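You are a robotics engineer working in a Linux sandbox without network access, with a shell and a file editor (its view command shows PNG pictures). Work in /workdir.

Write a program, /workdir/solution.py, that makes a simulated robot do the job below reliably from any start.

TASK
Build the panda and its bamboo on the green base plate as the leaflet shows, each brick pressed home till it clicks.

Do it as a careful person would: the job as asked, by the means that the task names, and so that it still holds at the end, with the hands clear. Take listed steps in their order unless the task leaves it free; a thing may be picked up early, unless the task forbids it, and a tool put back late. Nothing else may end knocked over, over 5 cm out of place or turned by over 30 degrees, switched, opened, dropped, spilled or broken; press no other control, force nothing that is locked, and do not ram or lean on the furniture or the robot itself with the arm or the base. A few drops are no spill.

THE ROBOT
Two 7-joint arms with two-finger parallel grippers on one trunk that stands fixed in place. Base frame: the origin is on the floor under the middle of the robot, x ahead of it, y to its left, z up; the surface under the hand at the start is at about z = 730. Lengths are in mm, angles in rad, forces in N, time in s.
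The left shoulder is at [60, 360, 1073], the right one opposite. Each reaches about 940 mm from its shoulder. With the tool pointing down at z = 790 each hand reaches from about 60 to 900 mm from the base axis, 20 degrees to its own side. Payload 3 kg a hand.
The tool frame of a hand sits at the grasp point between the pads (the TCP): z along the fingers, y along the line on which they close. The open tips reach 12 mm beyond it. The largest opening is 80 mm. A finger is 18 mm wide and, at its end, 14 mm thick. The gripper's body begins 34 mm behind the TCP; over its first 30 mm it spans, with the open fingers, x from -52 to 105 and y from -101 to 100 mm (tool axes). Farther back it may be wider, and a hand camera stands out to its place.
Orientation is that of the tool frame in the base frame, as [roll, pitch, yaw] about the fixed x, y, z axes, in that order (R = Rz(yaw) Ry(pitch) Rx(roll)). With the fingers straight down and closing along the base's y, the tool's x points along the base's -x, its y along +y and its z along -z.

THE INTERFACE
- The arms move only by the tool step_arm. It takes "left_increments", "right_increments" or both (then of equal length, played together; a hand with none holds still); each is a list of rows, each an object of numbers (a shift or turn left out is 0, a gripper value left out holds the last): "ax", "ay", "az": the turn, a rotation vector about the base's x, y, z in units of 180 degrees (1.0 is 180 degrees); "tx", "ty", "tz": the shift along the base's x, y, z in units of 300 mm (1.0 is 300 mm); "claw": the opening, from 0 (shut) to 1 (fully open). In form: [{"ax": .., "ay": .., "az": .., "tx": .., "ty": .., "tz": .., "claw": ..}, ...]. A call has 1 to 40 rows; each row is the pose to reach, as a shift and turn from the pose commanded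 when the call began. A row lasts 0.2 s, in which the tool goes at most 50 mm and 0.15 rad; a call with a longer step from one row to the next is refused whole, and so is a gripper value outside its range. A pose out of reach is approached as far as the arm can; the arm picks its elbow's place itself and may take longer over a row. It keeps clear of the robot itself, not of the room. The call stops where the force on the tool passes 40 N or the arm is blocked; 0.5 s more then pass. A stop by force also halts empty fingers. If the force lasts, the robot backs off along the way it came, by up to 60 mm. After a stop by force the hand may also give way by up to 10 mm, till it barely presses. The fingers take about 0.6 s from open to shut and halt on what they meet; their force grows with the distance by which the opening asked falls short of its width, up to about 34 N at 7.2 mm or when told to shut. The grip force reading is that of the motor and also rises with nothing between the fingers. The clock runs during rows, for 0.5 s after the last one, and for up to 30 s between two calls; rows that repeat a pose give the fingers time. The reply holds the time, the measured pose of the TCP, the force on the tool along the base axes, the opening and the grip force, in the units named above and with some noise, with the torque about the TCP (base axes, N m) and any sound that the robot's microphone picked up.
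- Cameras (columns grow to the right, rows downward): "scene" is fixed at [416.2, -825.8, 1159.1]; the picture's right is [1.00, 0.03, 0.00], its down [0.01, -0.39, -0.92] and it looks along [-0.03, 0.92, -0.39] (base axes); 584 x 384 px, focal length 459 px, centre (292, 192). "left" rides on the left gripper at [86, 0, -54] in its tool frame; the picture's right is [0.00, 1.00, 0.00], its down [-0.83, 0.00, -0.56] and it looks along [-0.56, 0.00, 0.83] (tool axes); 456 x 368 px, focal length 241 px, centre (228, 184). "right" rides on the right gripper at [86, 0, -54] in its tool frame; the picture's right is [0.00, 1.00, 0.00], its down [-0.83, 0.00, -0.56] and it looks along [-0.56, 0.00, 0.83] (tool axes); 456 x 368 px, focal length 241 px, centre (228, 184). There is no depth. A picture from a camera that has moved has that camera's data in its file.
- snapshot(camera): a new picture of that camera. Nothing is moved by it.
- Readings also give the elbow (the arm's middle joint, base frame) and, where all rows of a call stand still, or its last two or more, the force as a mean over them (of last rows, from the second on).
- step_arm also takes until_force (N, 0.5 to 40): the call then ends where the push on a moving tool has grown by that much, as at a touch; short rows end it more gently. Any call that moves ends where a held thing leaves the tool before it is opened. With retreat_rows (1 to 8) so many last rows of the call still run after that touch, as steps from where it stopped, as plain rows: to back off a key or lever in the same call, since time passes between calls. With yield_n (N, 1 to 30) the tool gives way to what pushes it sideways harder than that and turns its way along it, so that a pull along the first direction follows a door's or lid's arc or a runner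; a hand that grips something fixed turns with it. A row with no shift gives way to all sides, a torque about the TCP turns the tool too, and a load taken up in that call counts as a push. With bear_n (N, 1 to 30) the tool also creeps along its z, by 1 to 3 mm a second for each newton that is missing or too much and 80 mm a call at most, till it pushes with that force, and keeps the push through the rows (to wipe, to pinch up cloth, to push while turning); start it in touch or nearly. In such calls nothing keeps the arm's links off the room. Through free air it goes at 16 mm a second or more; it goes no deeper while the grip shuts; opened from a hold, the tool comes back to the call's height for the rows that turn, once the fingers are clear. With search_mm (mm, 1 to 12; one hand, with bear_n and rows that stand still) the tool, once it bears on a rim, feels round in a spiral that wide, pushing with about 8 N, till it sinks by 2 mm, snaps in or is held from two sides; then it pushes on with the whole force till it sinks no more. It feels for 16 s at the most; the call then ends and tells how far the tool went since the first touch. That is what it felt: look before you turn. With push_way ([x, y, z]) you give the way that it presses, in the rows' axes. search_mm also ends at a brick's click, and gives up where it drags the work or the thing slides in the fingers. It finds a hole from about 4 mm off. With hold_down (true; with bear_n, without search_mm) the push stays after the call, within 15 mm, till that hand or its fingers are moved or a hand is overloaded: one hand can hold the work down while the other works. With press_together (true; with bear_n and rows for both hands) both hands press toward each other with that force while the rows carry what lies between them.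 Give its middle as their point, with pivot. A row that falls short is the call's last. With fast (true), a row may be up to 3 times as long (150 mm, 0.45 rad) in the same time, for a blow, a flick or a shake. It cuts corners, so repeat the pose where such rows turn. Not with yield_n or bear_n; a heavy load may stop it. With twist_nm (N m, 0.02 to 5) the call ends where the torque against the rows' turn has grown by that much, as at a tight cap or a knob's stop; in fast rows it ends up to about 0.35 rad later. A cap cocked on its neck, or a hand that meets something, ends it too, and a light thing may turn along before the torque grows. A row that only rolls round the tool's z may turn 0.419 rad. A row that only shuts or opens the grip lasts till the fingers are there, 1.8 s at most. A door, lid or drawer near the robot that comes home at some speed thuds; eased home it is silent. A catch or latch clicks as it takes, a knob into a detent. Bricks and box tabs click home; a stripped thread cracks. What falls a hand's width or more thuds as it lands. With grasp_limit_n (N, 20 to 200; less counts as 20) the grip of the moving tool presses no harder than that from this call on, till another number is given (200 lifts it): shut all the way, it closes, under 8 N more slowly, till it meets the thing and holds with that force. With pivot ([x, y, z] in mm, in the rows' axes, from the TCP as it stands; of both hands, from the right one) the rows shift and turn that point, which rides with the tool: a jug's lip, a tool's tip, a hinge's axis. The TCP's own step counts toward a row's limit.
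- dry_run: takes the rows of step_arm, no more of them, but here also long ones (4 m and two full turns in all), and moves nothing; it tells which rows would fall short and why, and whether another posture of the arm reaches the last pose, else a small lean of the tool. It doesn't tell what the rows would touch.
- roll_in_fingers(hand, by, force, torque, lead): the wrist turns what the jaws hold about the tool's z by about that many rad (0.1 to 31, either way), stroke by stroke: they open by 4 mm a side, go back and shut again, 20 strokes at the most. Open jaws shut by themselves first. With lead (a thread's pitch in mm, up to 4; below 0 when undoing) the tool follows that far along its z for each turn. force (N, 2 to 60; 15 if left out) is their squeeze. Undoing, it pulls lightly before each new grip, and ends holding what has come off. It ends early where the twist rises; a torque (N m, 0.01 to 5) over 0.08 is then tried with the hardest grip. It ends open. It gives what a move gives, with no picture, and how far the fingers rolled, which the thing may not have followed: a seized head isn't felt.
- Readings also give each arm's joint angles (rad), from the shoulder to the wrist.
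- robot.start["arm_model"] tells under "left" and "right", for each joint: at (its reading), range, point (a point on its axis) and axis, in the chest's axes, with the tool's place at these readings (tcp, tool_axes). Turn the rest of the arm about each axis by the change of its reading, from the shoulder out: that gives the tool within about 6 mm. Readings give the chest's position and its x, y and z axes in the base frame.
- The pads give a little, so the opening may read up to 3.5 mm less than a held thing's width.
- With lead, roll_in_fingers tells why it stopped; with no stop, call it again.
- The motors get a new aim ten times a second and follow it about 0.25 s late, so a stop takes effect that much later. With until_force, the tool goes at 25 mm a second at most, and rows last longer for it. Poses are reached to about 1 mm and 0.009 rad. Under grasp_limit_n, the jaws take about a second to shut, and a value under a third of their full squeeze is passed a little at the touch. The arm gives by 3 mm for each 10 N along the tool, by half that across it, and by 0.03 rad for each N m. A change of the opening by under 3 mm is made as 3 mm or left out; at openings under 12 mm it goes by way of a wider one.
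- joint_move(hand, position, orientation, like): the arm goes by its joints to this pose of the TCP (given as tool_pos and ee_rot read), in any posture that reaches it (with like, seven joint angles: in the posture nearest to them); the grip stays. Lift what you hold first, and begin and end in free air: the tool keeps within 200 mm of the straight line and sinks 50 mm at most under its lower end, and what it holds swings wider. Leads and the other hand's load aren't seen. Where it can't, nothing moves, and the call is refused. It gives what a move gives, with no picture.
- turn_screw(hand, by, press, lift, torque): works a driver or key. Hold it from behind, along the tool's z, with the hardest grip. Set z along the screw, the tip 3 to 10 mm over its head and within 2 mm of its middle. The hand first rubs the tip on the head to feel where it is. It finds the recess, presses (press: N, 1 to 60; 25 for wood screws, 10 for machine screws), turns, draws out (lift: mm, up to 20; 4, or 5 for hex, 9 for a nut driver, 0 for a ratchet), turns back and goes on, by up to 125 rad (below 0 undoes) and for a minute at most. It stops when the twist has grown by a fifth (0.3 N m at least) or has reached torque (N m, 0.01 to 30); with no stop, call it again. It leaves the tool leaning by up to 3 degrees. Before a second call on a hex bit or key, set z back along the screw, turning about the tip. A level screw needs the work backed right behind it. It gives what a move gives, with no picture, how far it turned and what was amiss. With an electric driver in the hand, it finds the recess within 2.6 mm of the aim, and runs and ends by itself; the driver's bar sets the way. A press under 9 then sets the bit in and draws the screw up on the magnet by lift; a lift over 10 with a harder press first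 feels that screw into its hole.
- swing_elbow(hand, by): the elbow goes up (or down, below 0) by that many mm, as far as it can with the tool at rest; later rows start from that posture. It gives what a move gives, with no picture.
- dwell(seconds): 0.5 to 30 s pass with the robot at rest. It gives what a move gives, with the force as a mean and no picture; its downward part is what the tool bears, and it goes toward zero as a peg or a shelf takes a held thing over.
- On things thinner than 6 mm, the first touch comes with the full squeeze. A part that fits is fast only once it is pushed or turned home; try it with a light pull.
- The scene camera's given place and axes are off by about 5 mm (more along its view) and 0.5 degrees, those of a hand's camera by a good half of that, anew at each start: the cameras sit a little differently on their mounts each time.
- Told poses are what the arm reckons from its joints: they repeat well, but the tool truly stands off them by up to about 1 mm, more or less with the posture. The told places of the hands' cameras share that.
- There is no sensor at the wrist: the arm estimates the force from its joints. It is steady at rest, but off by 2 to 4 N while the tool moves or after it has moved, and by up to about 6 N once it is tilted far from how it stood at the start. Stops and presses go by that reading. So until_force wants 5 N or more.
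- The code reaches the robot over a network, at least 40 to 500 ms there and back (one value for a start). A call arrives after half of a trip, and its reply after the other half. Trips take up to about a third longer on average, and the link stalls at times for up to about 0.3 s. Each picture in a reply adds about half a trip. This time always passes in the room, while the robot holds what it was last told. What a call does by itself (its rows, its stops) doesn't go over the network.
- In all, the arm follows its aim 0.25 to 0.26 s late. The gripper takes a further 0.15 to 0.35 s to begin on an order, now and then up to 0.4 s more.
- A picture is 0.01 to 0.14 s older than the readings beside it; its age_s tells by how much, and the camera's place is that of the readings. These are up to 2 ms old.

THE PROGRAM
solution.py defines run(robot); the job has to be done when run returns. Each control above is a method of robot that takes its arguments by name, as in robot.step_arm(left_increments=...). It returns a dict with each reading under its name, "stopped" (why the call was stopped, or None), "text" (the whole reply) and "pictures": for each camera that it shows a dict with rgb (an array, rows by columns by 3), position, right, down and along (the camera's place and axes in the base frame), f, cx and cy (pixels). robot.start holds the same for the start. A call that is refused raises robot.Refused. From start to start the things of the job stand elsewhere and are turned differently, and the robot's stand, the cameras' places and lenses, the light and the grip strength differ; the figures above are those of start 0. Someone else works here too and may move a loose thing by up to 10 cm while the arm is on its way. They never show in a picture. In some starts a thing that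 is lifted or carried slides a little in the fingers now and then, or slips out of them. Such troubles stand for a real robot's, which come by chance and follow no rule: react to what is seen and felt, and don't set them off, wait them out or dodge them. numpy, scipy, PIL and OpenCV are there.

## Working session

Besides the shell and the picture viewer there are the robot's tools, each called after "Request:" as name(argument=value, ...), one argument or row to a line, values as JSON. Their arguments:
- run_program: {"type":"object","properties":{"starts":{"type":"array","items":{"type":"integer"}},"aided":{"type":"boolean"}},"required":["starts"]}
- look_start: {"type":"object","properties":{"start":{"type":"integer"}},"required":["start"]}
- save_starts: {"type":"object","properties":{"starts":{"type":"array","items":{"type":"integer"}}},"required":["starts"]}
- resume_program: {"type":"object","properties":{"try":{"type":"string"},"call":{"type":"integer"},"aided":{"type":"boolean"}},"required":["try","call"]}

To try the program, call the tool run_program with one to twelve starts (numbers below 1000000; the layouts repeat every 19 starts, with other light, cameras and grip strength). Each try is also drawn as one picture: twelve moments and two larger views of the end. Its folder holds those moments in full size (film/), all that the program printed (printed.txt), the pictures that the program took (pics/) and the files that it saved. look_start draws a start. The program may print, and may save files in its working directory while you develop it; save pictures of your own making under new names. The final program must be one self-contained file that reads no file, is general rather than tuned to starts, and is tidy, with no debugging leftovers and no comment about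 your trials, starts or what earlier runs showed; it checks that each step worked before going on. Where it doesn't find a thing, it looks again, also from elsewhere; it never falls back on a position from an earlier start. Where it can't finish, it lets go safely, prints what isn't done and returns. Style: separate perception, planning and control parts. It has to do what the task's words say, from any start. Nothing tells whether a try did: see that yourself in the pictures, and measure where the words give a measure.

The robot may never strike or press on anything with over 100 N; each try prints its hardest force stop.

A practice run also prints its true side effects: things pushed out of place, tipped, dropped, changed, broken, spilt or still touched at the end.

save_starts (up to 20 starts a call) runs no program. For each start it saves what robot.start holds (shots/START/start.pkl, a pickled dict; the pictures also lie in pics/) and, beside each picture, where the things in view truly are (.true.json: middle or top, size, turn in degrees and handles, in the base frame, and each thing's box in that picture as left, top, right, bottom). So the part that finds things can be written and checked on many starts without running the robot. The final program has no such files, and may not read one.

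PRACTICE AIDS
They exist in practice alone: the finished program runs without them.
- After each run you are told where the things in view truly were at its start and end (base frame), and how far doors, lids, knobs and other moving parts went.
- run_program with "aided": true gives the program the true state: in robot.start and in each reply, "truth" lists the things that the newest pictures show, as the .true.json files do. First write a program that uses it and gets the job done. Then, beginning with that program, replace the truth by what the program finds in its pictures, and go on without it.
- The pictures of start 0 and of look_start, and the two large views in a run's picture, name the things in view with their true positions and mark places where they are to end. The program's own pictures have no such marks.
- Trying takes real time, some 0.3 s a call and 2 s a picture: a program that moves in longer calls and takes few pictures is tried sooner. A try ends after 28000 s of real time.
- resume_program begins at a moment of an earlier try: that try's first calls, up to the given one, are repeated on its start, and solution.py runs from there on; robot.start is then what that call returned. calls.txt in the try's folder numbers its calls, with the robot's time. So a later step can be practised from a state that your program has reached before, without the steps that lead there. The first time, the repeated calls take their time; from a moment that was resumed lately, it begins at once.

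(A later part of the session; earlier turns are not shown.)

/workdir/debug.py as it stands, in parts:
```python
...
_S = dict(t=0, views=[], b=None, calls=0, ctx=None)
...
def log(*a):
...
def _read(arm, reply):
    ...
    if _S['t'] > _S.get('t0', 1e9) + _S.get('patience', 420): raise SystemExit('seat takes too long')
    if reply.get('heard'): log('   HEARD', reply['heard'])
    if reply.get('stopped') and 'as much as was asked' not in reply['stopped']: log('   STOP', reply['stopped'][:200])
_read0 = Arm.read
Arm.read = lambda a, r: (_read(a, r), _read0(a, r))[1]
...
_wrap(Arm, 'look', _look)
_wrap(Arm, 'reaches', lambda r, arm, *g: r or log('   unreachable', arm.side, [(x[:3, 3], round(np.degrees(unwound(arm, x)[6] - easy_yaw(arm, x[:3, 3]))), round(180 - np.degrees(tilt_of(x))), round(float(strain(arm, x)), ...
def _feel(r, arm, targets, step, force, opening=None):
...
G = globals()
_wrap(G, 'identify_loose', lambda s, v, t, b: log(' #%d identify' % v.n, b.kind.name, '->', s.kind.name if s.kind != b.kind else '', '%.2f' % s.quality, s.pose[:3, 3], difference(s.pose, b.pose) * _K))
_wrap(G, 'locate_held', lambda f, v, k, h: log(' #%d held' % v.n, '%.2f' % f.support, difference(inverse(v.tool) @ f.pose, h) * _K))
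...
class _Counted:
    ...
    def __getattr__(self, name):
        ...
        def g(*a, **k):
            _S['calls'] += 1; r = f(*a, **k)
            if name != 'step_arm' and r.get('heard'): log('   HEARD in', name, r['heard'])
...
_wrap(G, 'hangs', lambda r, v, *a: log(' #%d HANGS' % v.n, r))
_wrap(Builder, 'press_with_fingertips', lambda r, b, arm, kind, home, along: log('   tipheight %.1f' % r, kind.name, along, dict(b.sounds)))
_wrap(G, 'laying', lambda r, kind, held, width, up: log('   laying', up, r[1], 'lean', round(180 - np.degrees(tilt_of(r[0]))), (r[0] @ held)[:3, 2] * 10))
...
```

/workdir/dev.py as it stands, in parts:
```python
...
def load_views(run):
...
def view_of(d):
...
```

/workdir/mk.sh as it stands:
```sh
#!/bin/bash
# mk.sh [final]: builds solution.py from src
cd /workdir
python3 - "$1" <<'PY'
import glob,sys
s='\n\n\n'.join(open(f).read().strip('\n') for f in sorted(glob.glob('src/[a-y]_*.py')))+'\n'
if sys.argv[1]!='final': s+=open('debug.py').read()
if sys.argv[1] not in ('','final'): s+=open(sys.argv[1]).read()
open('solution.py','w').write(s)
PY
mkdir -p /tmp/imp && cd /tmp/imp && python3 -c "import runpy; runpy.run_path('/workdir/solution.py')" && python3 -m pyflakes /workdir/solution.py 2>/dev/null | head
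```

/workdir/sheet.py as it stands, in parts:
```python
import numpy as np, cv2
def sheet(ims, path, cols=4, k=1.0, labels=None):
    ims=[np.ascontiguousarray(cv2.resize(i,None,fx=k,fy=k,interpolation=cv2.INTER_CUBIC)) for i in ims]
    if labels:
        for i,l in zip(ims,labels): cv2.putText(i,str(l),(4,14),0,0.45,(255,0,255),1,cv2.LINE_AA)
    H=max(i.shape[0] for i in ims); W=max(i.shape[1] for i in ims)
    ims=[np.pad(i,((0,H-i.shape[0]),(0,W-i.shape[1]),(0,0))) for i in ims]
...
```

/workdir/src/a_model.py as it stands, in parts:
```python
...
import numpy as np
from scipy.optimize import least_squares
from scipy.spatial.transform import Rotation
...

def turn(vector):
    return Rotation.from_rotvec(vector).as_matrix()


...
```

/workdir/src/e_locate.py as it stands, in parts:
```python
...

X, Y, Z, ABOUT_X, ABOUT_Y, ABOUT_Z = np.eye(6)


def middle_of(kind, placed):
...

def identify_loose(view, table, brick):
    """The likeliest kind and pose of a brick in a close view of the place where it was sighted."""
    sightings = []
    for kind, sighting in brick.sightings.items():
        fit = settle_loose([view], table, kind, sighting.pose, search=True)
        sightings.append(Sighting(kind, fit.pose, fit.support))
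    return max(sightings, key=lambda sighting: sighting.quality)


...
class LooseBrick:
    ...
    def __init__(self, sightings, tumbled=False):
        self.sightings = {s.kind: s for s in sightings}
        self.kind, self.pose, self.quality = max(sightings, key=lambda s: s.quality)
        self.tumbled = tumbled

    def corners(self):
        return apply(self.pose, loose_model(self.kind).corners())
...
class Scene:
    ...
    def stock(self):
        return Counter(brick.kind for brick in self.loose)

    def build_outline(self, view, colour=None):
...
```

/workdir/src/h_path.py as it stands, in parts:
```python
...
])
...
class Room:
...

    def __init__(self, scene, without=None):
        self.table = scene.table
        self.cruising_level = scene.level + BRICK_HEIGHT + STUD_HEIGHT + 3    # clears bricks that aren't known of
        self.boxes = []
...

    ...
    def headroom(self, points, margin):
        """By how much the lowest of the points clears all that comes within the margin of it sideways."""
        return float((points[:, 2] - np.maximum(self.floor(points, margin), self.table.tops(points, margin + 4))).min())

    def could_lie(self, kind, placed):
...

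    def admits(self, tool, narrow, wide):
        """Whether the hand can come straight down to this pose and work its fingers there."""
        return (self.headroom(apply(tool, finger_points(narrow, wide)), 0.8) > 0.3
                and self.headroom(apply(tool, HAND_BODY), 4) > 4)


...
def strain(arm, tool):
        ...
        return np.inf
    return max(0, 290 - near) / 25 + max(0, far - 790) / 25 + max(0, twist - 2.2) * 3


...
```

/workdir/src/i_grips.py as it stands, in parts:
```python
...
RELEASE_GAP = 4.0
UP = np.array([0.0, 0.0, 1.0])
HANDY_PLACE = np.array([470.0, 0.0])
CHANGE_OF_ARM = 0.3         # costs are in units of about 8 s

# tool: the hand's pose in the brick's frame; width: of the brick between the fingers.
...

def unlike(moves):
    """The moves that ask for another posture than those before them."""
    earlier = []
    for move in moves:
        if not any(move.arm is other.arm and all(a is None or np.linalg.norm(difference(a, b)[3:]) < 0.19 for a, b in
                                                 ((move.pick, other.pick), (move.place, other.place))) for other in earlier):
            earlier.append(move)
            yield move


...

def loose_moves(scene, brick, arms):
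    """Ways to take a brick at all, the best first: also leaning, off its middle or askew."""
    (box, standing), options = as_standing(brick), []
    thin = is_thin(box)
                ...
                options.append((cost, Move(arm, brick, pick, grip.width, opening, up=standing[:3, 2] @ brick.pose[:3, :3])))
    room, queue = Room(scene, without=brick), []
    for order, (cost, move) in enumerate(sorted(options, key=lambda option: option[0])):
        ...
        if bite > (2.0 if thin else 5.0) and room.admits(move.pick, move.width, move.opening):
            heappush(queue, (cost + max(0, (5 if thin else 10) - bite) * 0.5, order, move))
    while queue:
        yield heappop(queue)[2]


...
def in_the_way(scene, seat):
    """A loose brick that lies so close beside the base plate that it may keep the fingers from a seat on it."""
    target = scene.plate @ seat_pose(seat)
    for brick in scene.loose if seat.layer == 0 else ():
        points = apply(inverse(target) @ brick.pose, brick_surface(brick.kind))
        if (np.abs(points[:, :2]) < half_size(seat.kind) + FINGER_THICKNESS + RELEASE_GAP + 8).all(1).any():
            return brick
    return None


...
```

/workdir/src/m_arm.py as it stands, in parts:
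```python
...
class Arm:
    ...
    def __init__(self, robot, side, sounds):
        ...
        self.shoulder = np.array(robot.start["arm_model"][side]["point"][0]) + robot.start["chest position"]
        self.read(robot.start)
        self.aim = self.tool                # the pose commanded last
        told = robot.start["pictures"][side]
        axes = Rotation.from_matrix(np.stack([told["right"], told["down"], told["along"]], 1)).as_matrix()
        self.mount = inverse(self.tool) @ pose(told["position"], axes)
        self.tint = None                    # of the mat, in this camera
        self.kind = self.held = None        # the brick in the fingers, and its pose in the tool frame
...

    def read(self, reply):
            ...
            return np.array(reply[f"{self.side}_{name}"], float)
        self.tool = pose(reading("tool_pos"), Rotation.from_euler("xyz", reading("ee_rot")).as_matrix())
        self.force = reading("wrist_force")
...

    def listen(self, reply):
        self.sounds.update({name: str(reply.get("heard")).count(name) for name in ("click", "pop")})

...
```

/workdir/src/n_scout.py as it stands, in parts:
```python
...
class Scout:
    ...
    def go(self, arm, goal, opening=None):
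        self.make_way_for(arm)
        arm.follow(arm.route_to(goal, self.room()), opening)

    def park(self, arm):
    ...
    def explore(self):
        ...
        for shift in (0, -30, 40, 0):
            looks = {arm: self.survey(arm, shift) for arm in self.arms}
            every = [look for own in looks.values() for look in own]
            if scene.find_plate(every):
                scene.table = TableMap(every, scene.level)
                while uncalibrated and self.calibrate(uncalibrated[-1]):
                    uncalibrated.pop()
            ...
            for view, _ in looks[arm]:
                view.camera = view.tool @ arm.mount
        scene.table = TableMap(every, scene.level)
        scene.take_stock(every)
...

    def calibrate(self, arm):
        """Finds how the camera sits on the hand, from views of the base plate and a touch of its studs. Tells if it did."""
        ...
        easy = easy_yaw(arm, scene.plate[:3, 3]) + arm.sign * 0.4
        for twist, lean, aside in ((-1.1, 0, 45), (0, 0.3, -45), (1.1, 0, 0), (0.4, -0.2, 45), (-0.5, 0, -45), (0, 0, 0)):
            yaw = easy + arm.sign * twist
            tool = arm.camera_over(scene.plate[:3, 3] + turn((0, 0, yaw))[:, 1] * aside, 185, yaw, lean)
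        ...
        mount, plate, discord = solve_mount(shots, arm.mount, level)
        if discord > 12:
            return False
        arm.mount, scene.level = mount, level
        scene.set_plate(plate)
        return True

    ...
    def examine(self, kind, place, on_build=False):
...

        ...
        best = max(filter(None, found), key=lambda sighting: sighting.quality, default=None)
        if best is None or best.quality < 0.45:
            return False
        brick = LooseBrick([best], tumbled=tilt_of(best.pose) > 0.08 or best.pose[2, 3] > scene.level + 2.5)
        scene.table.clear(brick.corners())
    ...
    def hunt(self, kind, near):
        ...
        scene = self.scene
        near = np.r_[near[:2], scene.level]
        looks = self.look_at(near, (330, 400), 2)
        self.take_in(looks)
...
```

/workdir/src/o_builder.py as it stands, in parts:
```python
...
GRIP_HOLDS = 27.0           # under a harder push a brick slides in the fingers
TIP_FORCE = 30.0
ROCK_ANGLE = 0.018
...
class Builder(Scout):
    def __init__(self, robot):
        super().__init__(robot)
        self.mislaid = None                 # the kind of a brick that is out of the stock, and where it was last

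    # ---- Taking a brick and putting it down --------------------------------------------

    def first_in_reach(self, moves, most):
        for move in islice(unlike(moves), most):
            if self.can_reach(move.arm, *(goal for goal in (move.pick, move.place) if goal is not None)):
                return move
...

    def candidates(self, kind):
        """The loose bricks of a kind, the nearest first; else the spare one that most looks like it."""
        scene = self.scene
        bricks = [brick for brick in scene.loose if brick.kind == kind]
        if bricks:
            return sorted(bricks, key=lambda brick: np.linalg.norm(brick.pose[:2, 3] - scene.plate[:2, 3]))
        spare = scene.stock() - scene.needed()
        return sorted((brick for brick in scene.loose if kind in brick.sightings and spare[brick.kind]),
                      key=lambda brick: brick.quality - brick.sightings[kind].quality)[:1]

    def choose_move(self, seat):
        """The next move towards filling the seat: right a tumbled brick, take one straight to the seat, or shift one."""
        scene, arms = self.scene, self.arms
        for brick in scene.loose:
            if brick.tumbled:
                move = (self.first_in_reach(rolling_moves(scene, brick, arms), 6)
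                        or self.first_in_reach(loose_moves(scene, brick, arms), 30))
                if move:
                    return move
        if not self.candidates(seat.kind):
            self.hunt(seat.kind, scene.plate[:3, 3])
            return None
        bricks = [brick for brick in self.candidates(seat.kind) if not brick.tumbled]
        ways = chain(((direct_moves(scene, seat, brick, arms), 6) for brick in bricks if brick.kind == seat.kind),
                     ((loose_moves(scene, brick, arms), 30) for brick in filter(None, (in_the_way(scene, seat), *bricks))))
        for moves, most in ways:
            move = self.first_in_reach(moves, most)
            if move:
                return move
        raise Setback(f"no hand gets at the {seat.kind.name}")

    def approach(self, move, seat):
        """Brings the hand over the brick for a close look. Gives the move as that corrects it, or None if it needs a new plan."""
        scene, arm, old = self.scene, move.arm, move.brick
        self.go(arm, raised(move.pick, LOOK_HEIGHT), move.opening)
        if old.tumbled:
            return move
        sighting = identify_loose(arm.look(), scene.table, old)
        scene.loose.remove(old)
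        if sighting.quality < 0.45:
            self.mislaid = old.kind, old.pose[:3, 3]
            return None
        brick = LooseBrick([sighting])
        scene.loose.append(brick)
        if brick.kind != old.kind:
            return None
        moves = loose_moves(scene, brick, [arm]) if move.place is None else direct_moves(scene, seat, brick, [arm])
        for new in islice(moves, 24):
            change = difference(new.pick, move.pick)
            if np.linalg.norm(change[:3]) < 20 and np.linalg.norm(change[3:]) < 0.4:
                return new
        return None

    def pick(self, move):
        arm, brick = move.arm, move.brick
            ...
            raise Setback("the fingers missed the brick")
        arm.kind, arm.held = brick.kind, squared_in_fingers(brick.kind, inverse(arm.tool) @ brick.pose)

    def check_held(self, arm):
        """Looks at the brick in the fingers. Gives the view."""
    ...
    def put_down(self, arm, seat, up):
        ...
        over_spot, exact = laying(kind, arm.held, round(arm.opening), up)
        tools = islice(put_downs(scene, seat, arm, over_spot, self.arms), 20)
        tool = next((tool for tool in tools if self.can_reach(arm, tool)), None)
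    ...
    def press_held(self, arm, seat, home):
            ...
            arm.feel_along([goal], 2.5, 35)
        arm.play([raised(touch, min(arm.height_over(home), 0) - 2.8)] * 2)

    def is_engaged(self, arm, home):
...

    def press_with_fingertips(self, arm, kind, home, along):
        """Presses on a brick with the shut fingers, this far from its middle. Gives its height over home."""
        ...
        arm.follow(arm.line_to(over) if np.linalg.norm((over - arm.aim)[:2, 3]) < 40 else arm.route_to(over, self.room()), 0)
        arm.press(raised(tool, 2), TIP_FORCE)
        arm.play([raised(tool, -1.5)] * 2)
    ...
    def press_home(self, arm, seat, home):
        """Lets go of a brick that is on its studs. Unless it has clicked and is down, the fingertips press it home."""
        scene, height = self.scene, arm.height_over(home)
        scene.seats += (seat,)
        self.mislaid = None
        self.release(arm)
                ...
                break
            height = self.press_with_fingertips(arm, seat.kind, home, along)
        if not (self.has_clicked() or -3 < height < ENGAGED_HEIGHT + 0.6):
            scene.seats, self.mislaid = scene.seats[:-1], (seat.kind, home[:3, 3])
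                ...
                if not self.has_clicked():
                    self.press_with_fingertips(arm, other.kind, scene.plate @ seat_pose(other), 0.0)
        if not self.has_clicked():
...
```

```bash
cd /workdir && cut -c1-210 runs/025_start7/reach.txt
```

```text
joints [-0.117, -0.6, -0.295, 2.737, -0.195, 0.997, -0.257] [-55.0, 371.2, 1377.9]
joints [0.026, 0.19, -0.19, 2.51, 0.082, 0.447, -0.234] [199.9, 371.9, 1368.0]
left 478 13 755 -160 1 | 
left 478 13 755 -145 1 | 
left 478 13 755 -130 1 | 
left 478 13 755 -115 1 | 
left 400 200 755 -160 1 | 
left 400 200 755 -145 1 | 
left 400 200 755 -130 1 | 
left 400 200 755 -115 1 | 
left 700 300 755 -160 1 | 
left 700 300 755 -145 1 | 
left 700 300 755 -130 1 | 
left 700 300 755 -115 1 | 
joints [-0.18, 0.187, 0.005, 2.512, 0.005, 0.442, -1.609] [198.0, 384.9, 1368.0]
left 478 13 755 -150 1 | 
left 478 13 755 -120 1 | 
left 478 13 755 -90 1 | 
left 478 13 755 120 1 | 
joints [0.674, 0.159, 0.042, 2.445, 0.023, 0.328, -3.232] [160.9, 275.1, 1372.0]
left 499 -222 782 -77 12 1 | 
joints [1.045, 0.3, -0.332, 2.131, 0.099, 0.935, -0.138] [167.9, 227.9, 1351.9]
left 499 -222 782 -77 12 1 | 
joints [0.929, 0.209, -0.173, 2.297, -0.29, 0.649, -1.365] [157.7, 252.2, 1365.1]
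left 499 -222 782 -77 12 1 | 
joints [1.522, 0.412, -0.827, 2.124, 0.34, 0.974, -3.449] [129.0, 186.0, 1340.0]
left 499 -222 782 -77 -12 1 | 
joints [2.035, 0.59, -1.269, 2.358, 1.065, 0.632, -0.806] [42.8, 149.0, 1322.0]
left 499 -222 782 -77 -12 1 | 
joints [1.674, 0.412, -1.018, 2.234, 0.763, 0.864, -2.227] [113.1, 186.8, 1345.0]
left 499 -222 782 -77 -12 1 | 
joints [0.36, -0.766, -0.745, 2.709, -0.552, 1.115, 0.031] [-85.0, 474.0, 1343.0]
```

```bash
cd /workdir && cat > t2.py <<'E'
exec(open('dev.py').read())
import re
for run in ('023_start12','023_start9','023_start16','023_start8'):
    V=[d for d in load_views(run) if d['by']=='calibrate']
    lv=[float(re.findall(r'\[(.*?)\]',l)[2].split()[2]) for l in open(f'runs/{run}/log.txt') if ' mount ' in l]
    for side,level in zip(('left','right'),lv):
        shots=[]
        for d in [d for d in V if d['side']==side][:3]:
            v=view_of(d); shots.append((v,locate_plate(v,colour_maps(v,d['tint']),d['plate']))); mount=d['mount']
        m0,p0,c=solve_mount(shots,mount,level); out=['%.1f'%c]
        for k in (1,2):
          for D in (4,10,25):
            r=[]
            for a in np.arange(0,3,0.5):
                sh=[(v,f._replace(pose=pose((D*np.cos(a),D*np.sin(a),0))@f.pose) if i>=k else f) for i,(v,f) in enumerate(shots)]
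                m,p,c=solve_mount(sh,mount,level); r.append((c,np.linalg.norm((m-m0)[:3,3])))
            out.append('%d/%d:%.0f(%.1f)'%(k,D,*min(r)))
        print(run,side,*out)
E
python3 t2.py
```

```text
023_start12 left 9.2 1/4:14(0.5) 1/10:27(5.3) 1/25:64(13.5) 2/4:13(4.1) 2/10:25(7.6) 2/25:57(16.3)
023_start12 right 4.8 1/4:9(3.5) 1/10:22(6.0) 1/25:58(14.4) 2/4:11(2.1) 2/10:23(4.8) 2/25:55(13.3)
023_start9 left 7.8 1/4:12(1.3) 1/10:25(3.5) 1/25:62(11.7) 2/4:13(4.6) 2/10:25(8.3) 2/25:58(17.2)
023_start9 right 5.8 1/4:10(3.7) 1/10:22(6.7) 1/25:58(15.4) 2/4:11(0.9) 2/10:23(3.8) 2/25:54(11.4)
023_start16 left 4.3 1/4:10(1.8) 1/10:22(4.9) 1/25:57(13.3) 2/4:8(4.1) 2/10:22(6.4) 2/25:57(14.8)
023_start16 right 5.3 1/4:10(2.8) 1/10:21(6.7) 1/25:56(16.6) 2/4:9(2.2) 2/10:22(3.3) 2/25:55(11.2)
023_start8 left 7.0 1/4:12(1.2) 1/10:23(2.8) 1/25:58(7.6) 2/4:11(3.5) 2/10:24(7.3) 2/25:58(16.3)
023_start8 right 3.9 1/4:7(3.2) 1/10:21(5.5) 1/25:54(13.7) 2/4:8(2.0) 2/10:20(4.7) 2/25:53(12.9)
```

```bash
cd /workdir && python3 - <<'E'
def sub(p,*pairs):
    s=open(p).read()
    for a,b in zip(pairs[::2],pairs[1::2]):
        assert s.count(a)==1,(p,a,s.count(a)); s=s.replace(a,b)
    open(p,'w').write(s)
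sub('src/a_model.py',"from scipy.optimize import least_squares","from scipy.optimize import least_squares, linear_sum_assignment")
sub('src/e_locate.py',
'''def identify_loose(view, table, brick):
    """The likeliest kind and pose of a brick in a close view of the place where it was sighted."""
    sightings = []
    for kind, sighting in brick.sightings.items():
        fit = settle_loose([view], table, kind, sighting.pose, search=True)
        sightings.append(Sighting(kind, fit.pose, fit.support))
    return max(sightings, key=lambda sighting: sighting.quality)
''','''def identify_loose(view, maps, table, brick):
    """The likeliest kind and pose of a brick in a close view of the place where it was sighted; None if it isn't there."""
    options = []
    for kind, sighting in brick.sightings.items():
        fit = settle_loose([view], table, kind, sighting.pose, search=True)
        outline = outline_quality(view, maps, kind, fit.pose)[0]
        if fit.support + outline / 4 > 0.55:
            options.append((fit.support + outline / 2 + 0.04 * (kind == brick.kind), Sighting(kind, fit.pose, SURE)))
    return max(options, key=lambda option: option[0], default=(0, None))[1]
''',
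'''X, Y, Z, ABOUT_X, ABOUT_Y, ABOUT_Z = np.eye(6)
''','''X, Y, Z, ABOUT_X, ABOUT_Y, ABOUT_Z = np.eye(6)
SURE = 3.0                  # the quality of a sighting from close by
''',
'''        self.kind, self.pose, self.quality = max(sightings, key=lambda s: s.quality)
        self.tumbled = tumbled
''','''        self.kind, self.pose, self.quality = max(sightings, key=lambda s: s.quality)
        self.tumbled = tumbled
        self.spare = False      # the leaflet has no use for it, so it may not be what it seems
''',
'''        return Counter(brick.kind for brick in self.loose)
''','''        return Counter(brick.kind for brick in self.loose if not brick.spare)

    def sort_out(self):
        """Takes each loose brick for that kind which makes the stock suit the rest of the leaflet best."""
        needed = list(self.needed().elements())
        gains = np.array([[brick.sightings[kind].quality if kind in brick.sightings else 0.0 for kind in needed]
                          for brick in self.loose]).reshape(len(self.loose), len(needed))
        uses = dict(zip(*linear_sum_assignment(gains, maximize=True)))
        for index, brick in enumerate(self.loose):
            brick.spare = index not in uses or gains[index, uses[index]] == 0
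            if not brick.spare:
                brick.kind, brick.pose, brick.quality = brick.sightings[needed[uses[index]]]
''')
sub('src/h_path.py',
'''    def __init__(self, scene, without=None):
        self.table = scene.table
''','''    def __init__(self, scene, without=None, daring=False):
        self.table = scene.table
        self.daring = daring                # leaves out the things beside the mat, whose heights are upper bounds
''',
'''        return float((points[:, 2] - np.maximum(self.floor(points, margin), self.table.tops(points, margin + 4))).min())
''','''        tops = 0 if self.daring else self.table.tops(points, margin + 4)
        return float((points[:, 2] - np.maximum(self.floor(points, margin), tops)).min())
''',
'''    def admits(self, tool, narrow, wide):
        """Whether the hand can come straight down to this pose and work its fingers there."""
        return (self.headroom(apply(tool, finger_points(narrow, wide)), 0.8) > 0.3
                and self.headroom(apply(tool, HAND_BODY), 4) > 4)
''','''    def intrusion(self, tool, narrow, wide):
        """How far short of this pose the hand may be stopped, coming straight down to work its fingers there."""
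        return max(0.0, 0.3 - self.headroom(apply(tool, finger_points(narrow, wide)), 0.8),
                   4 - self.headroom(apply(tool, HAND_BODY), 4))

    def admits(self, tool, narrow, wide):
        return self.intrusion(tool, narrow, wide) == 0
''',
'''    return max(0, 290 - near) / 25 + max(0, far - 790) / 25 + max(0, twist - 2.2) * 3
''','''    across = -arm.sign * tool[1, 3]                     # towards the other shoulder
    return (max(0, 290 - near) + max(0, far - 790) + max(0, across - 300)) / 25 + max(0, twist - 2.2) * 3
''')
sub('src/i_grips.py',
'''def loose_moves(scene, brick, arms):
    """Ways to take a brick at all, the best first: also leaning, off its middle or askew."""
''','''def loose_moves(scene, brick, arms, daring=False):
    """Ways to take a brick at all, the best first: also leaning, off its middle or askew.

    Daring ones go where a thing beside the mat could be in the way; the less far, the better.
    """
''',
"    room, queue = Room(scene, without=brick), []","    room, wary, queue = Room(scene, brick, daring), Room(scene, brick), []",
'''            heappush(queue, (cost + max(0, (5 if thin else 10) - bite) * 0.5, order, move))
''','''            risk = daring and sum(max(0, -wary.headroom(apply(move.pick, part), 0)) / 12
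                                  for part in (HAND_BODY, finger_points(move.width, move.opening)))
            heappush(queue, (cost + risk + max(0, (5 if thin else 10) - bite) * 0.5, order, move))
''',
'''def unlike(moves):
    """The moves that ask for another posture than those before them."""
    earlier = []
    for move in moves:
        if not any(move.arm is other.arm and all(a is None or np.linalg.norm(difference(a, b)[3:]) < 0.19 for a, b in
                                                 ((move.pick, other.pick), (move.place, other.place))) for other in earlier):
            earlier.append(move)
            yield move
''','''def same_posture(first, second):
    step = difference(first, second)
    return np.linalg.norm(step[:3]) < 60 and np.linalg.norm(step[3:]) < 0.19


def unlike(options, alike):
    """The options that aren't like any before them."""
    earlier = []
    for option in options:
        if not any(alike(option, other) for other in earlier):
            earlier.append(option)
            yield option


def same_move(first, second):
    return (first.arm is second.arm and same_posture(first.pick, second.pick)
            and (first.place is None or same_posture(first.place, second.place)))
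''')
sub('src/m_arm.py',
'''        self.read(robot.start)
''','''        self.height_error = 0.0             # of this arm's readings against the other's
        self.read(robot.start)
''',
'''        self.mount = inverse(self.tool) @ pose(told["position"], axes)
''','''        self.mount = inverse(self.tool) @ pose(told["position"], axes)
''',
'''        self.tool = pose(reading("tool_pos"), Rotation''','''        self.tool = pose(reading("tool_pos") - self.height_error * UP, Rotation''',
'''    def listen(self, reply):''','''    def correct_height(self, error):
        self.height_error += error
        self.tool, self.aim = raised(self.tool, -error), raised(self.aim, -error)

    def listen(self, reply):''')
sub('src/n_scout.py',
'''        self.make_way_for(arm)
        arm.follow(arm.route_to(goal, self.room()), opening)
''','''        """Goes to a pose; by feel where it comes so low that a thing beside the mat could be in the way."""
        self.make_way_for(arm)
        room = self.room()
        short = room.intrusion(goal, 0, opening or arm.opening) if room else 0
        arm.follow(arm.route_to(raised(goal, short), room), opening)
        if short and arm.feel_along([goal], 4, 6):
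            raise Setback("the hand met something on its way down")
''',
'''        for twist, lean, aside in ((-1.1, 0, 45), (0, 0.3, -45), (1.1, 0, 0), (0.4, -0.2, 45), (-0.5, 0, -45), (0, 0, 0)):
''','''        for twist, lean, aside in ((-1.1, 0, 45), (0, 0.3, -45), (1.1, 0, 0), (0.4, -0.2, 45), (-0.5, 0, -45), (0, 0, 0),
                                   (1.7, 0.1, 0), (-1.7, 0.1, 0)):
''',
'''        if discord > 12:
            return False
        arm.mount, scene.level = mount, level
        scene.set_plate(plate)
''','''        if discord > 16:
            return False
        arm.mount = mount
        if is_first:
            scene.level = level
        arm.correct_height(level - scene.level)
        scene.set_plate(plate)
''',
"    def calibrate(self, arm):","    def calibrate(self, arm, is_first):",
"self.calibrate(uncalibrated[-1]):","self.calibrate(uncalibrated[-1], uncalibrated == self.arms):",
'''                view.camera = view.tool @ arm.mount
''','''                view.camera = raised(view.tool, surveyed[arm] - arm.height_error) @ arm.mount
''',
'''            looks = {arm: self.survey(arm, shift) for arm in self.arms}
''','''            looks = {arm: self.survey(arm, shift) for arm in self.arms}
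            surveyed = {arm: arm.height_error for arm in self.arms}
''',
'''        brick = LooseBrick([best], tumbled''','''        brick = LooseBrick([best._replace(quality=SURE)], tumbled''',
"best.quality < 0.45","best.quality < 0.6",
'''        near = np.r_[near[:2], scene.level]
''','''        scene.sort_out()
        scene.loose = [brick for brick in scene.loose if not brick.spare]
        near = np.r_[near[:2], scene.level]
''')
sub('src/o_builder.py',
'''        self.mislaid = None                 # the kind of a brick that is out of the stock, and where it was last
''','''        self.mislaid = None                 # the kind of a brick that is out of the stock, and where it was last
        self.tried = []                     # picks that have been begun and haven't ended with a brick in the fingers
''',
'''        for move in islice(unlike(moves), most):
''','''        moves = (move for move in moves if not any(is_near(move.pick, pick) for pick in self.tried[:-1]))
        for move in islice(unlike(moves, same_move), most):
''',
'''    def candidates(self, kind):
        """The loose bricks of a kind, the nearest first; else the spare one that most looks like it."""
        scene = self.scene
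        bricks = [brick for brick in scene.loose if brick.kind == kind]
        if bricks:
            return sorted(bricks, key=lambda brick: np.linalg.norm(brick.pose[:2, 3] - scene.plate[:2, 3]))
        spare = scene.stock() - scene.needed()
        return sorted((brick for brick in scene.loose if kind in brick.sightings and spare[brick.kind]),
                      key=lambda brick: brick.quality - brick.sightings[kind].quality)[:1]
''','''    def any_move_with(self, bricks):
        """A move that takes one of these bricks, wherever to."""
        for daring, brick in product((False, True), bricks):
            for arms, most in ((self.arms, 6), (self.arms[:1], 30), (self.arms[1:], 30)):
                move = self.first_in_reach(loose_moves(self.scene, brick, arms, daring), most)
                if move:
                    return move
        return None
''')
s=open('src/o_builder.py').read()
a=s.index("        scene, arms = self.scene, self.arms\n        for brick in scene.loose:"); b=s.index("    def pick(self")
s=s[:a]+'''        scene, arms = self.scene, self.arms
        scene.sort_out()
        for brick in scene.loose:
            move = brick.tumbled and (self.first_in_reach(rolling_moves(scene, brick, arms), 6) or self.any_move_with([brick]))
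            if move:
                return move
        bricks = sorted((brick for brick in scene.loose if brick.kind == seat.kind and not brick.spare and not brick.tumbled),
                        key=lambda brick: np.linalg.norm(brick.pose[:2, 3] - scene.plate[:2, 3]))
        for brick in bricks:
            move = self.first_in_reach(direct_moves(scene, seat, brick, arms), 6)
            if move:
                return move
        move = bricks and self.any_move_with(in_the_way(scene, seat) + bricks)
        if move:
            return move
        scene.loose = [brick for brick in scene.loose if brick not in bricks[:1]]
        self.mislaid, self.tried = (seat.kind, (bricks[0].pose if bricks else scene.plate)[:3, 3]), []
        return None

    def approach(self, move, seat):
        """Brings the hand over the brick for a close look. Gives the move as that corrects it, or None if it needs a new plan."""
        scene, arm, old = self.scene, move.arm, move.brick
        self.tried.append(move.pick)
        self.go(arm, raised(move.pick, LOOK_HEIGHT), move.opening)
        if old.tumbled:
            return move
        view = arm.look()
        sighting = identify_loose(view, colour_maps(view, arm.tint), scene.table, old)
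        scene.loose.remove(old)
        if sighting is None:
            self.mislaid = old.kind, old.pose[:3, 3]
            return None
        brick = LooseBrick([sighting])
        scene.loose.append(brick)
        if brick.kind != old.kind:
            return None
        if move.place is None:
            daring = not Room(scene, brick).admits(move.pick, move.width, move.opening)
            moves = loose_moves(scene, brick, [arm], daring)
        else:
            moves = direct_moves(scene, seat, brick, [arm])
        for new in islice(moves, 60):
            change = difference(new.pick, move.pick)
            if np.linalg.norm(change[:3]) < 14 and np.linalg.norm(change[3:]) < 0.3:
                return new
        return None

'''+s[b:]
open('src/o_builder.py','w').write(s)
sub('src/o_builder.py',
'''        arm.kind, arm.held = brick.kind, squared_in_fingers(brick.kind, inverse(arm.tool) @ brick.pose)
''','''        arm.kind, arm.held = brick.kind, squared_in_fingers(brick.kind, inverse(arm.tool) @ brick.pose)
        self.tried = []
''',
"        tools = islice(put_downs(scene, seat, arm, over_spot, self.arms), 20)","        tools = islice(unlike(put_downs(scene, seat, arm, over_spot, self.arms), same_posture), 30)",
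'''        arm.play([raised(touch, min(arm.height_over(home), 0) - 2.8)] * 2)
''','''        rest = raised(touch, min(arm.height_over(home), 0) - 2.8)
        arm.play([raised(arm.aim, rest[2, 3] - arm.aim[2, 3]) if arm.stopped else pose(rest[:3, 3], arm.aim[:3, :3])] * 2)
''',
"def press_with_fingertips(self, arm, kind, home, along):","def press_with_fingertips(self, arm, kind, home, along, force):",
"arm.press(raised(tool, 2), TIP_FORCE)","arm.press(raised(tool, 2), force)",
'''        scene, height = self.scene, arm.height_over(home)
''','''        scene, height = self.scene, arm.height_over(home)
        force = max(STUD_FORCE * studs_under(scene, seat) + 12, 27)
''',
'''            height = self.press_with_fingertips(arm, seat.kind, home, along)
''','''            height = self.press_with_fingertips(arm, seat.kind, home, along, min(force, HARDEST_PRESS))
            force += 5
''',
"scene.plate @ seat_pose(other), 0.0)","scene.plate @ seat_pose(other), 0.0, GRIP_HOLDS)",
"TIP_FORCE = 30.0","HARDEST_PRESS = 37.0")
sub('src/i_grips.py',
'''    """A loose brick that lies so close beside the base plate that it may keep the fingers from a seat on it."""
    target = scene.plate @ seat_pose(seat)
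    for brick in scene.loose if seat.layer == 0 else ():
        points = apply(inverse(target) @ brick.pose, brick_surface(brick.kind))
        if (np.abs(points[:, :2]) < half_size(seat.kind) + FINGER_THICKNESS + RELEASE_GAP + 8).all(1).any():
            return brick
    return None
''','''    """The loose bricks that lie so close beside the base plate that they may keep the fingers from a seat on it."""
    local, span = inverse(scene.plate @ seat_pose(seat)), half_size(seat.kind) + FINGER_THICKNESS + RELEASE_GAP + 8
    return [brick for brick in scene.loose if seat.layer == 0
            and (np.abs(apply(local @ brick.pose, brick_surface(brick.kind))[:, :2]) < span).all(1).any()]
''',
"UP = np.array([0.0, 0.0, 1.0])\n","")
sub('src/a_model.py','''def turn(vector):''','''UP = np.array([0.0, 0.0, 1.0])


def turn(vector):''')
sub('debug.py',"lambda s, v, t, b: log(' #%d identify' % v.n, b.kind.name, '->', s.kind.name if s.kind != b.kind else '', '%.2f' % s.quality, s.pose[:3, 3], difference(s.pose, b.pose) * _K))",
"lambda s, v, m, t, b: log(' #%d identify' % v.n, b.kind.name, '->', *([s.kind.name if s.kind != b.kind else '', s.pose[:3, 3], difference(s.pose, b.pose) * _K] if s else ['NONE'])))",
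"lambda r, b, arm, kind, home, along:","lambda r, b, arm, kind, home, along, force:",
"round(float(strain(arm, x)), 1)) for x in g]))","round(float(strain(arm, x)), 1)) for x in g], _S.get('text', '')[27:150]))",
"_S['calls'] += 1; r = f(*a, **k)","_S['calls'] += 1; r = f(*a, **k); _S['text'] = r['text']",
"    if reply.get('heard'): log('   HEARD', reply['heard'])","    if reply.get('heard'): log('   HEARD', reply['heard'])\n    if reply.get('heard') and 'pop' in reply['heard']: log('   text', [l for l in reply['text'].split('\\n') if 'pop' in l or 'click' in l])")
sub('st',"elif w[2]=='30.0': out+=' tip'","elif not m and float(w[2])>26: out+=' tip'","        elif 'SEARCH' in l","        elif 'NONE' in l: out+=' NONE'\n        elif 'SEARCH' in l")
E
grep -n "self.tried" src/*.py
```

```text
src/o_builder.py:22:        self.tried = []                     # picks that have been begun and haven't ended with a brick in the fingers
src/o_builder.py:27:        moves = (move for move in moves if not any(is_near(move.pick, pick) for pick in self.tried[:-1]))
src/o_builder.py:60:        self.mislaid, self.tried = (seat.kind, (bricks[0].pose if bricks else scene.plate)[:3, 3]), []
src/o_builder.py:66:        self.tried.append(move.pick)
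src/o_builder.py:102:        self.tried = []
```

```bash
cd /workdir && ./mk.sh && wc -l src/* solution.py
```

```text
   200 src/a_model.py
   313 src/b_edges.py
   151 src/c_colour.py
   122 src/d_table.py
   291 src/e_locate.py
   172 src/h_path.py
   285 src/i_grips.py
   156 src/m_arm.py
   203 src/n_scout.py
   326 src/o_builder.py
  2337 solution.py
  4556 total
```

```bash
cd /workdir && cat src/n_scout.py
```

```text
# ======================================================================================
# Control: moving about and looking
# ======================================================================================

SURVEY_HEIGHT = 1030.0
SURVEY_LEAN = np.radians(20)


class Scout:
    """Moves one hand at a time over the table, and keeps the scene up to date."""

    def __init__(self, robot):
        self.robot, self.scene = robot, Scene()
        self.sounds = Counter()
        self.arms = [Arm(robot, side, self.sounds) for side in ("right", "left")]

    def room(self):
        return Room(self.scene) if self.scene.table else None

    def go(self, arm, goal, opening=None):
        """Goes to a pose; by feel where it comes so low that a thing beside the mat could be in the way."""
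        self.make_way_for(arm)
        room = self.room()
        short = room.intrusion(goal, 0, opening or arm.opening) if room else 0
        arm.follow(arm.route_to(raised(goal, short), room), opening)
        if short and arm.feel_along([goal], 4, 6):
            raise Setback("the hand met something on its way down")

    def park(self, arm):
        if not arm.parked:
            arm.follow(arm.route_to(pose((380, arm.sign * 500, SURVEY_HEIGHT), hand_rotation(0)), self.room()))
            arm.parked = True

    def make_way_for(self, arm):
        for other in self.arms:
            if other is not arm:
                self.park(other)

    def can_reach(self, arm, *goals):
        self.make_way_for(arm)
        return arm.reaches(*goals)

    def can_look_from(self, arm, tool):
        return strain(arm, tool) < np.inf and self.room().admits(raised(tool, -25), 0, FULL_OPENING) and self.can_reach(arm, tool)

    # ---- Getting to know the scene -----------------------------------------------------

    def survey(self, arm, shift=0.0):
        """Views of this arm's half of the table, with their colour maps."""
        views = []
        for x, y in ((390, 400), (660, 400), (660, 130), (390, 130)):
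            self.go(arm, pose((x + shift, arm.sign * (y + shift), SURVEY_HEIGHT), hand_rotation(0, SURVEY_LEAN)), FULL_OPENING)
            views.append(arm.look())
        arm.tint = arm.tint or mat_tint(views)
        return [(view, colour_maps(view, arm.tint)) for view in views]

    def explore(self):
        """Surveys the table and calibrates both cameras; begins anew if the base plate isn't seen or doesn't stay put."""
        scene, uncalibrated = self.scene, list(self.arms)
        for shift in (0, -30, 40, 0):
            looks = {arm: self.survey(arm, shift) for arm in self.arms}
            surveyed = {arm: arm.height_error for arm in self.arms}
            every = [look for own in looks.values() for look in own]
            if scene.find_plate(every):
                scene.table = TableMap(every, scene.level)
                while uncalibrated and self.calibrate(uncalibrated[-1], uncalibrated == self.arms):
                    uncalibrated.pop()
                if not uncalibrated:
                    break
        else:
            raise Setback("the base plate couldn't be made out")
        for arm in self.arms:
            for view, _ in looks[arm]:
                view.camera = raised(view.tool, surveyed[arm] - arm.height_error) @ arm.mount
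        scene.table = TableMap(every, scene.level)
        scene.take_stock(every)
        scene.table = TableMap(every, scene.level)
        scene.plate = best_front(scene, self.arms)

    def calibrate(self, arm, is_first):
        """Finds how the camera sits on the hand, from views of the base plate and a touch of its studs. Tells if it did."""
        scene, shots, level = self.scene, [], None
        easy = easy_yaw(arm, scene.plate[:3, 3]) + arm.sign * 0.4
        for twist, lean, aside in ((-1.1, 0, 45), (0, 0.3, -45), (1.1, 0, 0), (0.4, -0.2, 45), (-0.5, 0, -45), (0, 0, 0),
                                   (1.7, 0.1, 0), (-1.7, 0.1, 0)):
            yaw = easy + arm.sign * twist
            tool = arm.camera_over(scene.plate[:3, 3] + turn((0, 0, yaw))[:, 1] * aside, 185, yaw, lean)
            if len(shots) < 3 and self.can_look_from(arm, tool):
                self.go(arm, tool)
                view = arm.look()
                fit = locate_plate(view, colour_maps(view, arm.tint), scene.plate)
                if fit is None:
                    continue
                shots.append((view, fit))
                scene.set_plate(fit.pose)
                if len(shots) == 2:
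                    level = self.feel_level(arm)
        if level is None or abs(level - scene.level) > 6:
            return False
        mount, plate, discord = solve_mount(shots, arm.mount, level)
        if discord > 16:
            return False
        arm.mount = mount
        if is_first:
            scene.level = level
        arm.correct_height(level - scene.level)
        scene.set_plate(plate)
        return True

    def feel_level(self, arm):
        """The mat's level, from a touch of the base plate's studs; None if they weren't felt."""
        studs = PLATE_HEIGHT + STUD_HEIGHT + TIP_REACH
        for yaw in unwound(arm, arm.tool)[6] + np.array([0, -0.8, 0.8, -1.6, 1.6]):
            touch = pose(self.scene.plate[:3, 3] + (0, 0, studs), hand_rotation(yaw))
            if self.room().headroom(apply(touch, HAND_BODY), 4) > 4 and self.can_reach(arm, touch):
                self.go(arm, raised(touch, 20), 30)
                level = arm.tool[2, 3] - studs if arm.feel_along([raised(touch, -8)], 2, 5) else None
                arm.rise(40)
                return level
        return None

    # ---- Finding things again ----------------------------------------------------------

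    def look_at(self, point, distances, count):
        """Views of a point from several sides, with their colour maps, by the hand that is the nearer."""
        looks = []
        for arm in sorted(self.arms, key=lambda arm: np.linalg.norm(arm.shoulder[:2] - point[:2]) + 150 * arm.parked):
            for twist, lean in ((0.3, 0.4), (-1.2, 0.1), (1.8, 0.1), (1.0, 0.0), (-0.5, 0.0), (2.5, 0.2), (-2.0, 0.2)):
                if len(looks) == count:
                    return looks
                tools = (arm.camera_over(point, distance, easy_yaw(arm, point) + arm.sign * twist, lean) for distance in distances)
                tool = next((tool for tool in tools if self.can_look_from(arm, tool)), None)
                if tool is not None:
                    self.go(arm, tool, FULL_OPENING)
                    view = arm.look()
                    looks.append((view, colour_maps(view, arm.tint)))
        return looks

    def find_build(self, arm):
        """Looks for the base plate anew, from higher up."""
        scene = self.scene
        for yaw, distance in product(unwound(arm, arm.tool)[6] + np.array([0, 1.2, -1.2]), (330, 420)):
            tool = arm.camera_over(scene.plate[:3, 3], distance, yaw, SURVEY_LEAN * (arm.kind is None))
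            if self.can_look_from(arm, tool):
                self.go(arm, tool)
                view = arm.look()
                fit = search_build(view, scene.seats, scene.plate, arm.hidden_with_load(view))
                if fit:
                    scene.set_plate(fit.pose)
                    return
        raise Setback("the base plate isn't to be found")

    def take_in(self, looks):
        """Brings the base plate's pose and the stock up to date with these views."""
        scene = self.scene
        for view, _ in looks:
            if view.shows(view.project(apply(scene.plate, loose_model(BASE_PLATE).corners()))).all():
                fit = locate_build(view, scene.seats, scene.plate) or search_build(view, scene.seats, scene.plate)
                if fit:
                    scene.set_plate(fit.pose)
                    break
        scene.forget_gone(looks)

    def examine(self, kind, place, on_build=False):
        """Looks closely for a missing brick of this colour at a place, and adds it to the stock. Tells if it is of the kind.

        On the build, its colour may not show it; there it is looked for all over, about upright.
        """
        scene = self.scene
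        looks = self.look_at(place, (230, 290) if on_build else (165, 210, 270), 3)
        if len(looks) < 2:
            return False
        kinds = {kind} | {other for other in scene.needed() - scene.stock() if other.colour == kind.colour}
        seeds = [(seed, np.pi) for seed in scene.stray_places(looks, kind, place, 80)[:2]]
        seeds += [(seed, np.pi / 8) for seed in scene.perches(kind) if on_build]
        found = []
        for (seed, most_tilt), other in product(seeds, kinds):
            clearest = sorted(looks, key=lambda look: -colour_at(*look, other.colour, seed))
            found.append(locate_stray(clearest, other, seed, most_tilt, self.room().could_lie))
        best = max(filter(None, found), key=lambda sighting: sighting.quality, default=None)
        if best is None or best.quality < 0.6:
            return False
        brick = LooseBrick([best._replace(quality=SURE)], tumbled=tilt_of(best.pose) > 0.08 or best.pose[2, 3] > scene.level + 2.5)
        scene.table.clear(brick.corners())
        scene.loose.append(brick)
        return brick.kind == kind

    def hunt(self, kind, near):
        """Looks for a brick that isn't in the stock: round a place, on the build, then all over the table."""
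        scene = self.scene
        scene.sort_out()
        scene.loose = [brick for brick in scene.loose if not brick.spare]
        near = np.r_[near[:2], scene.level]
        looks = self.look_at(near, (330, 400), 2)
        self.take_in(looks)
        if any(self.examine(kind, place) for place in scene.stray_places(looks, kind, near, 230)[:3]):
            return
        if np.linalg.norm(near - scene.plate[:3, 3]) < 200 and self.examine(kind, raised(scene.plate, 30)[:3, 3], on_build=True):
            return
        looks = [look for arm in self.arms for look in self.survey(arm)]
        self.take_in(looks)
        if not any(self.examine(kind, place) for place in scene.stray_places(looks, kind, near, 1200)[:5]):
            raise Setback(f"a {kind.name} isn't to be found")
```

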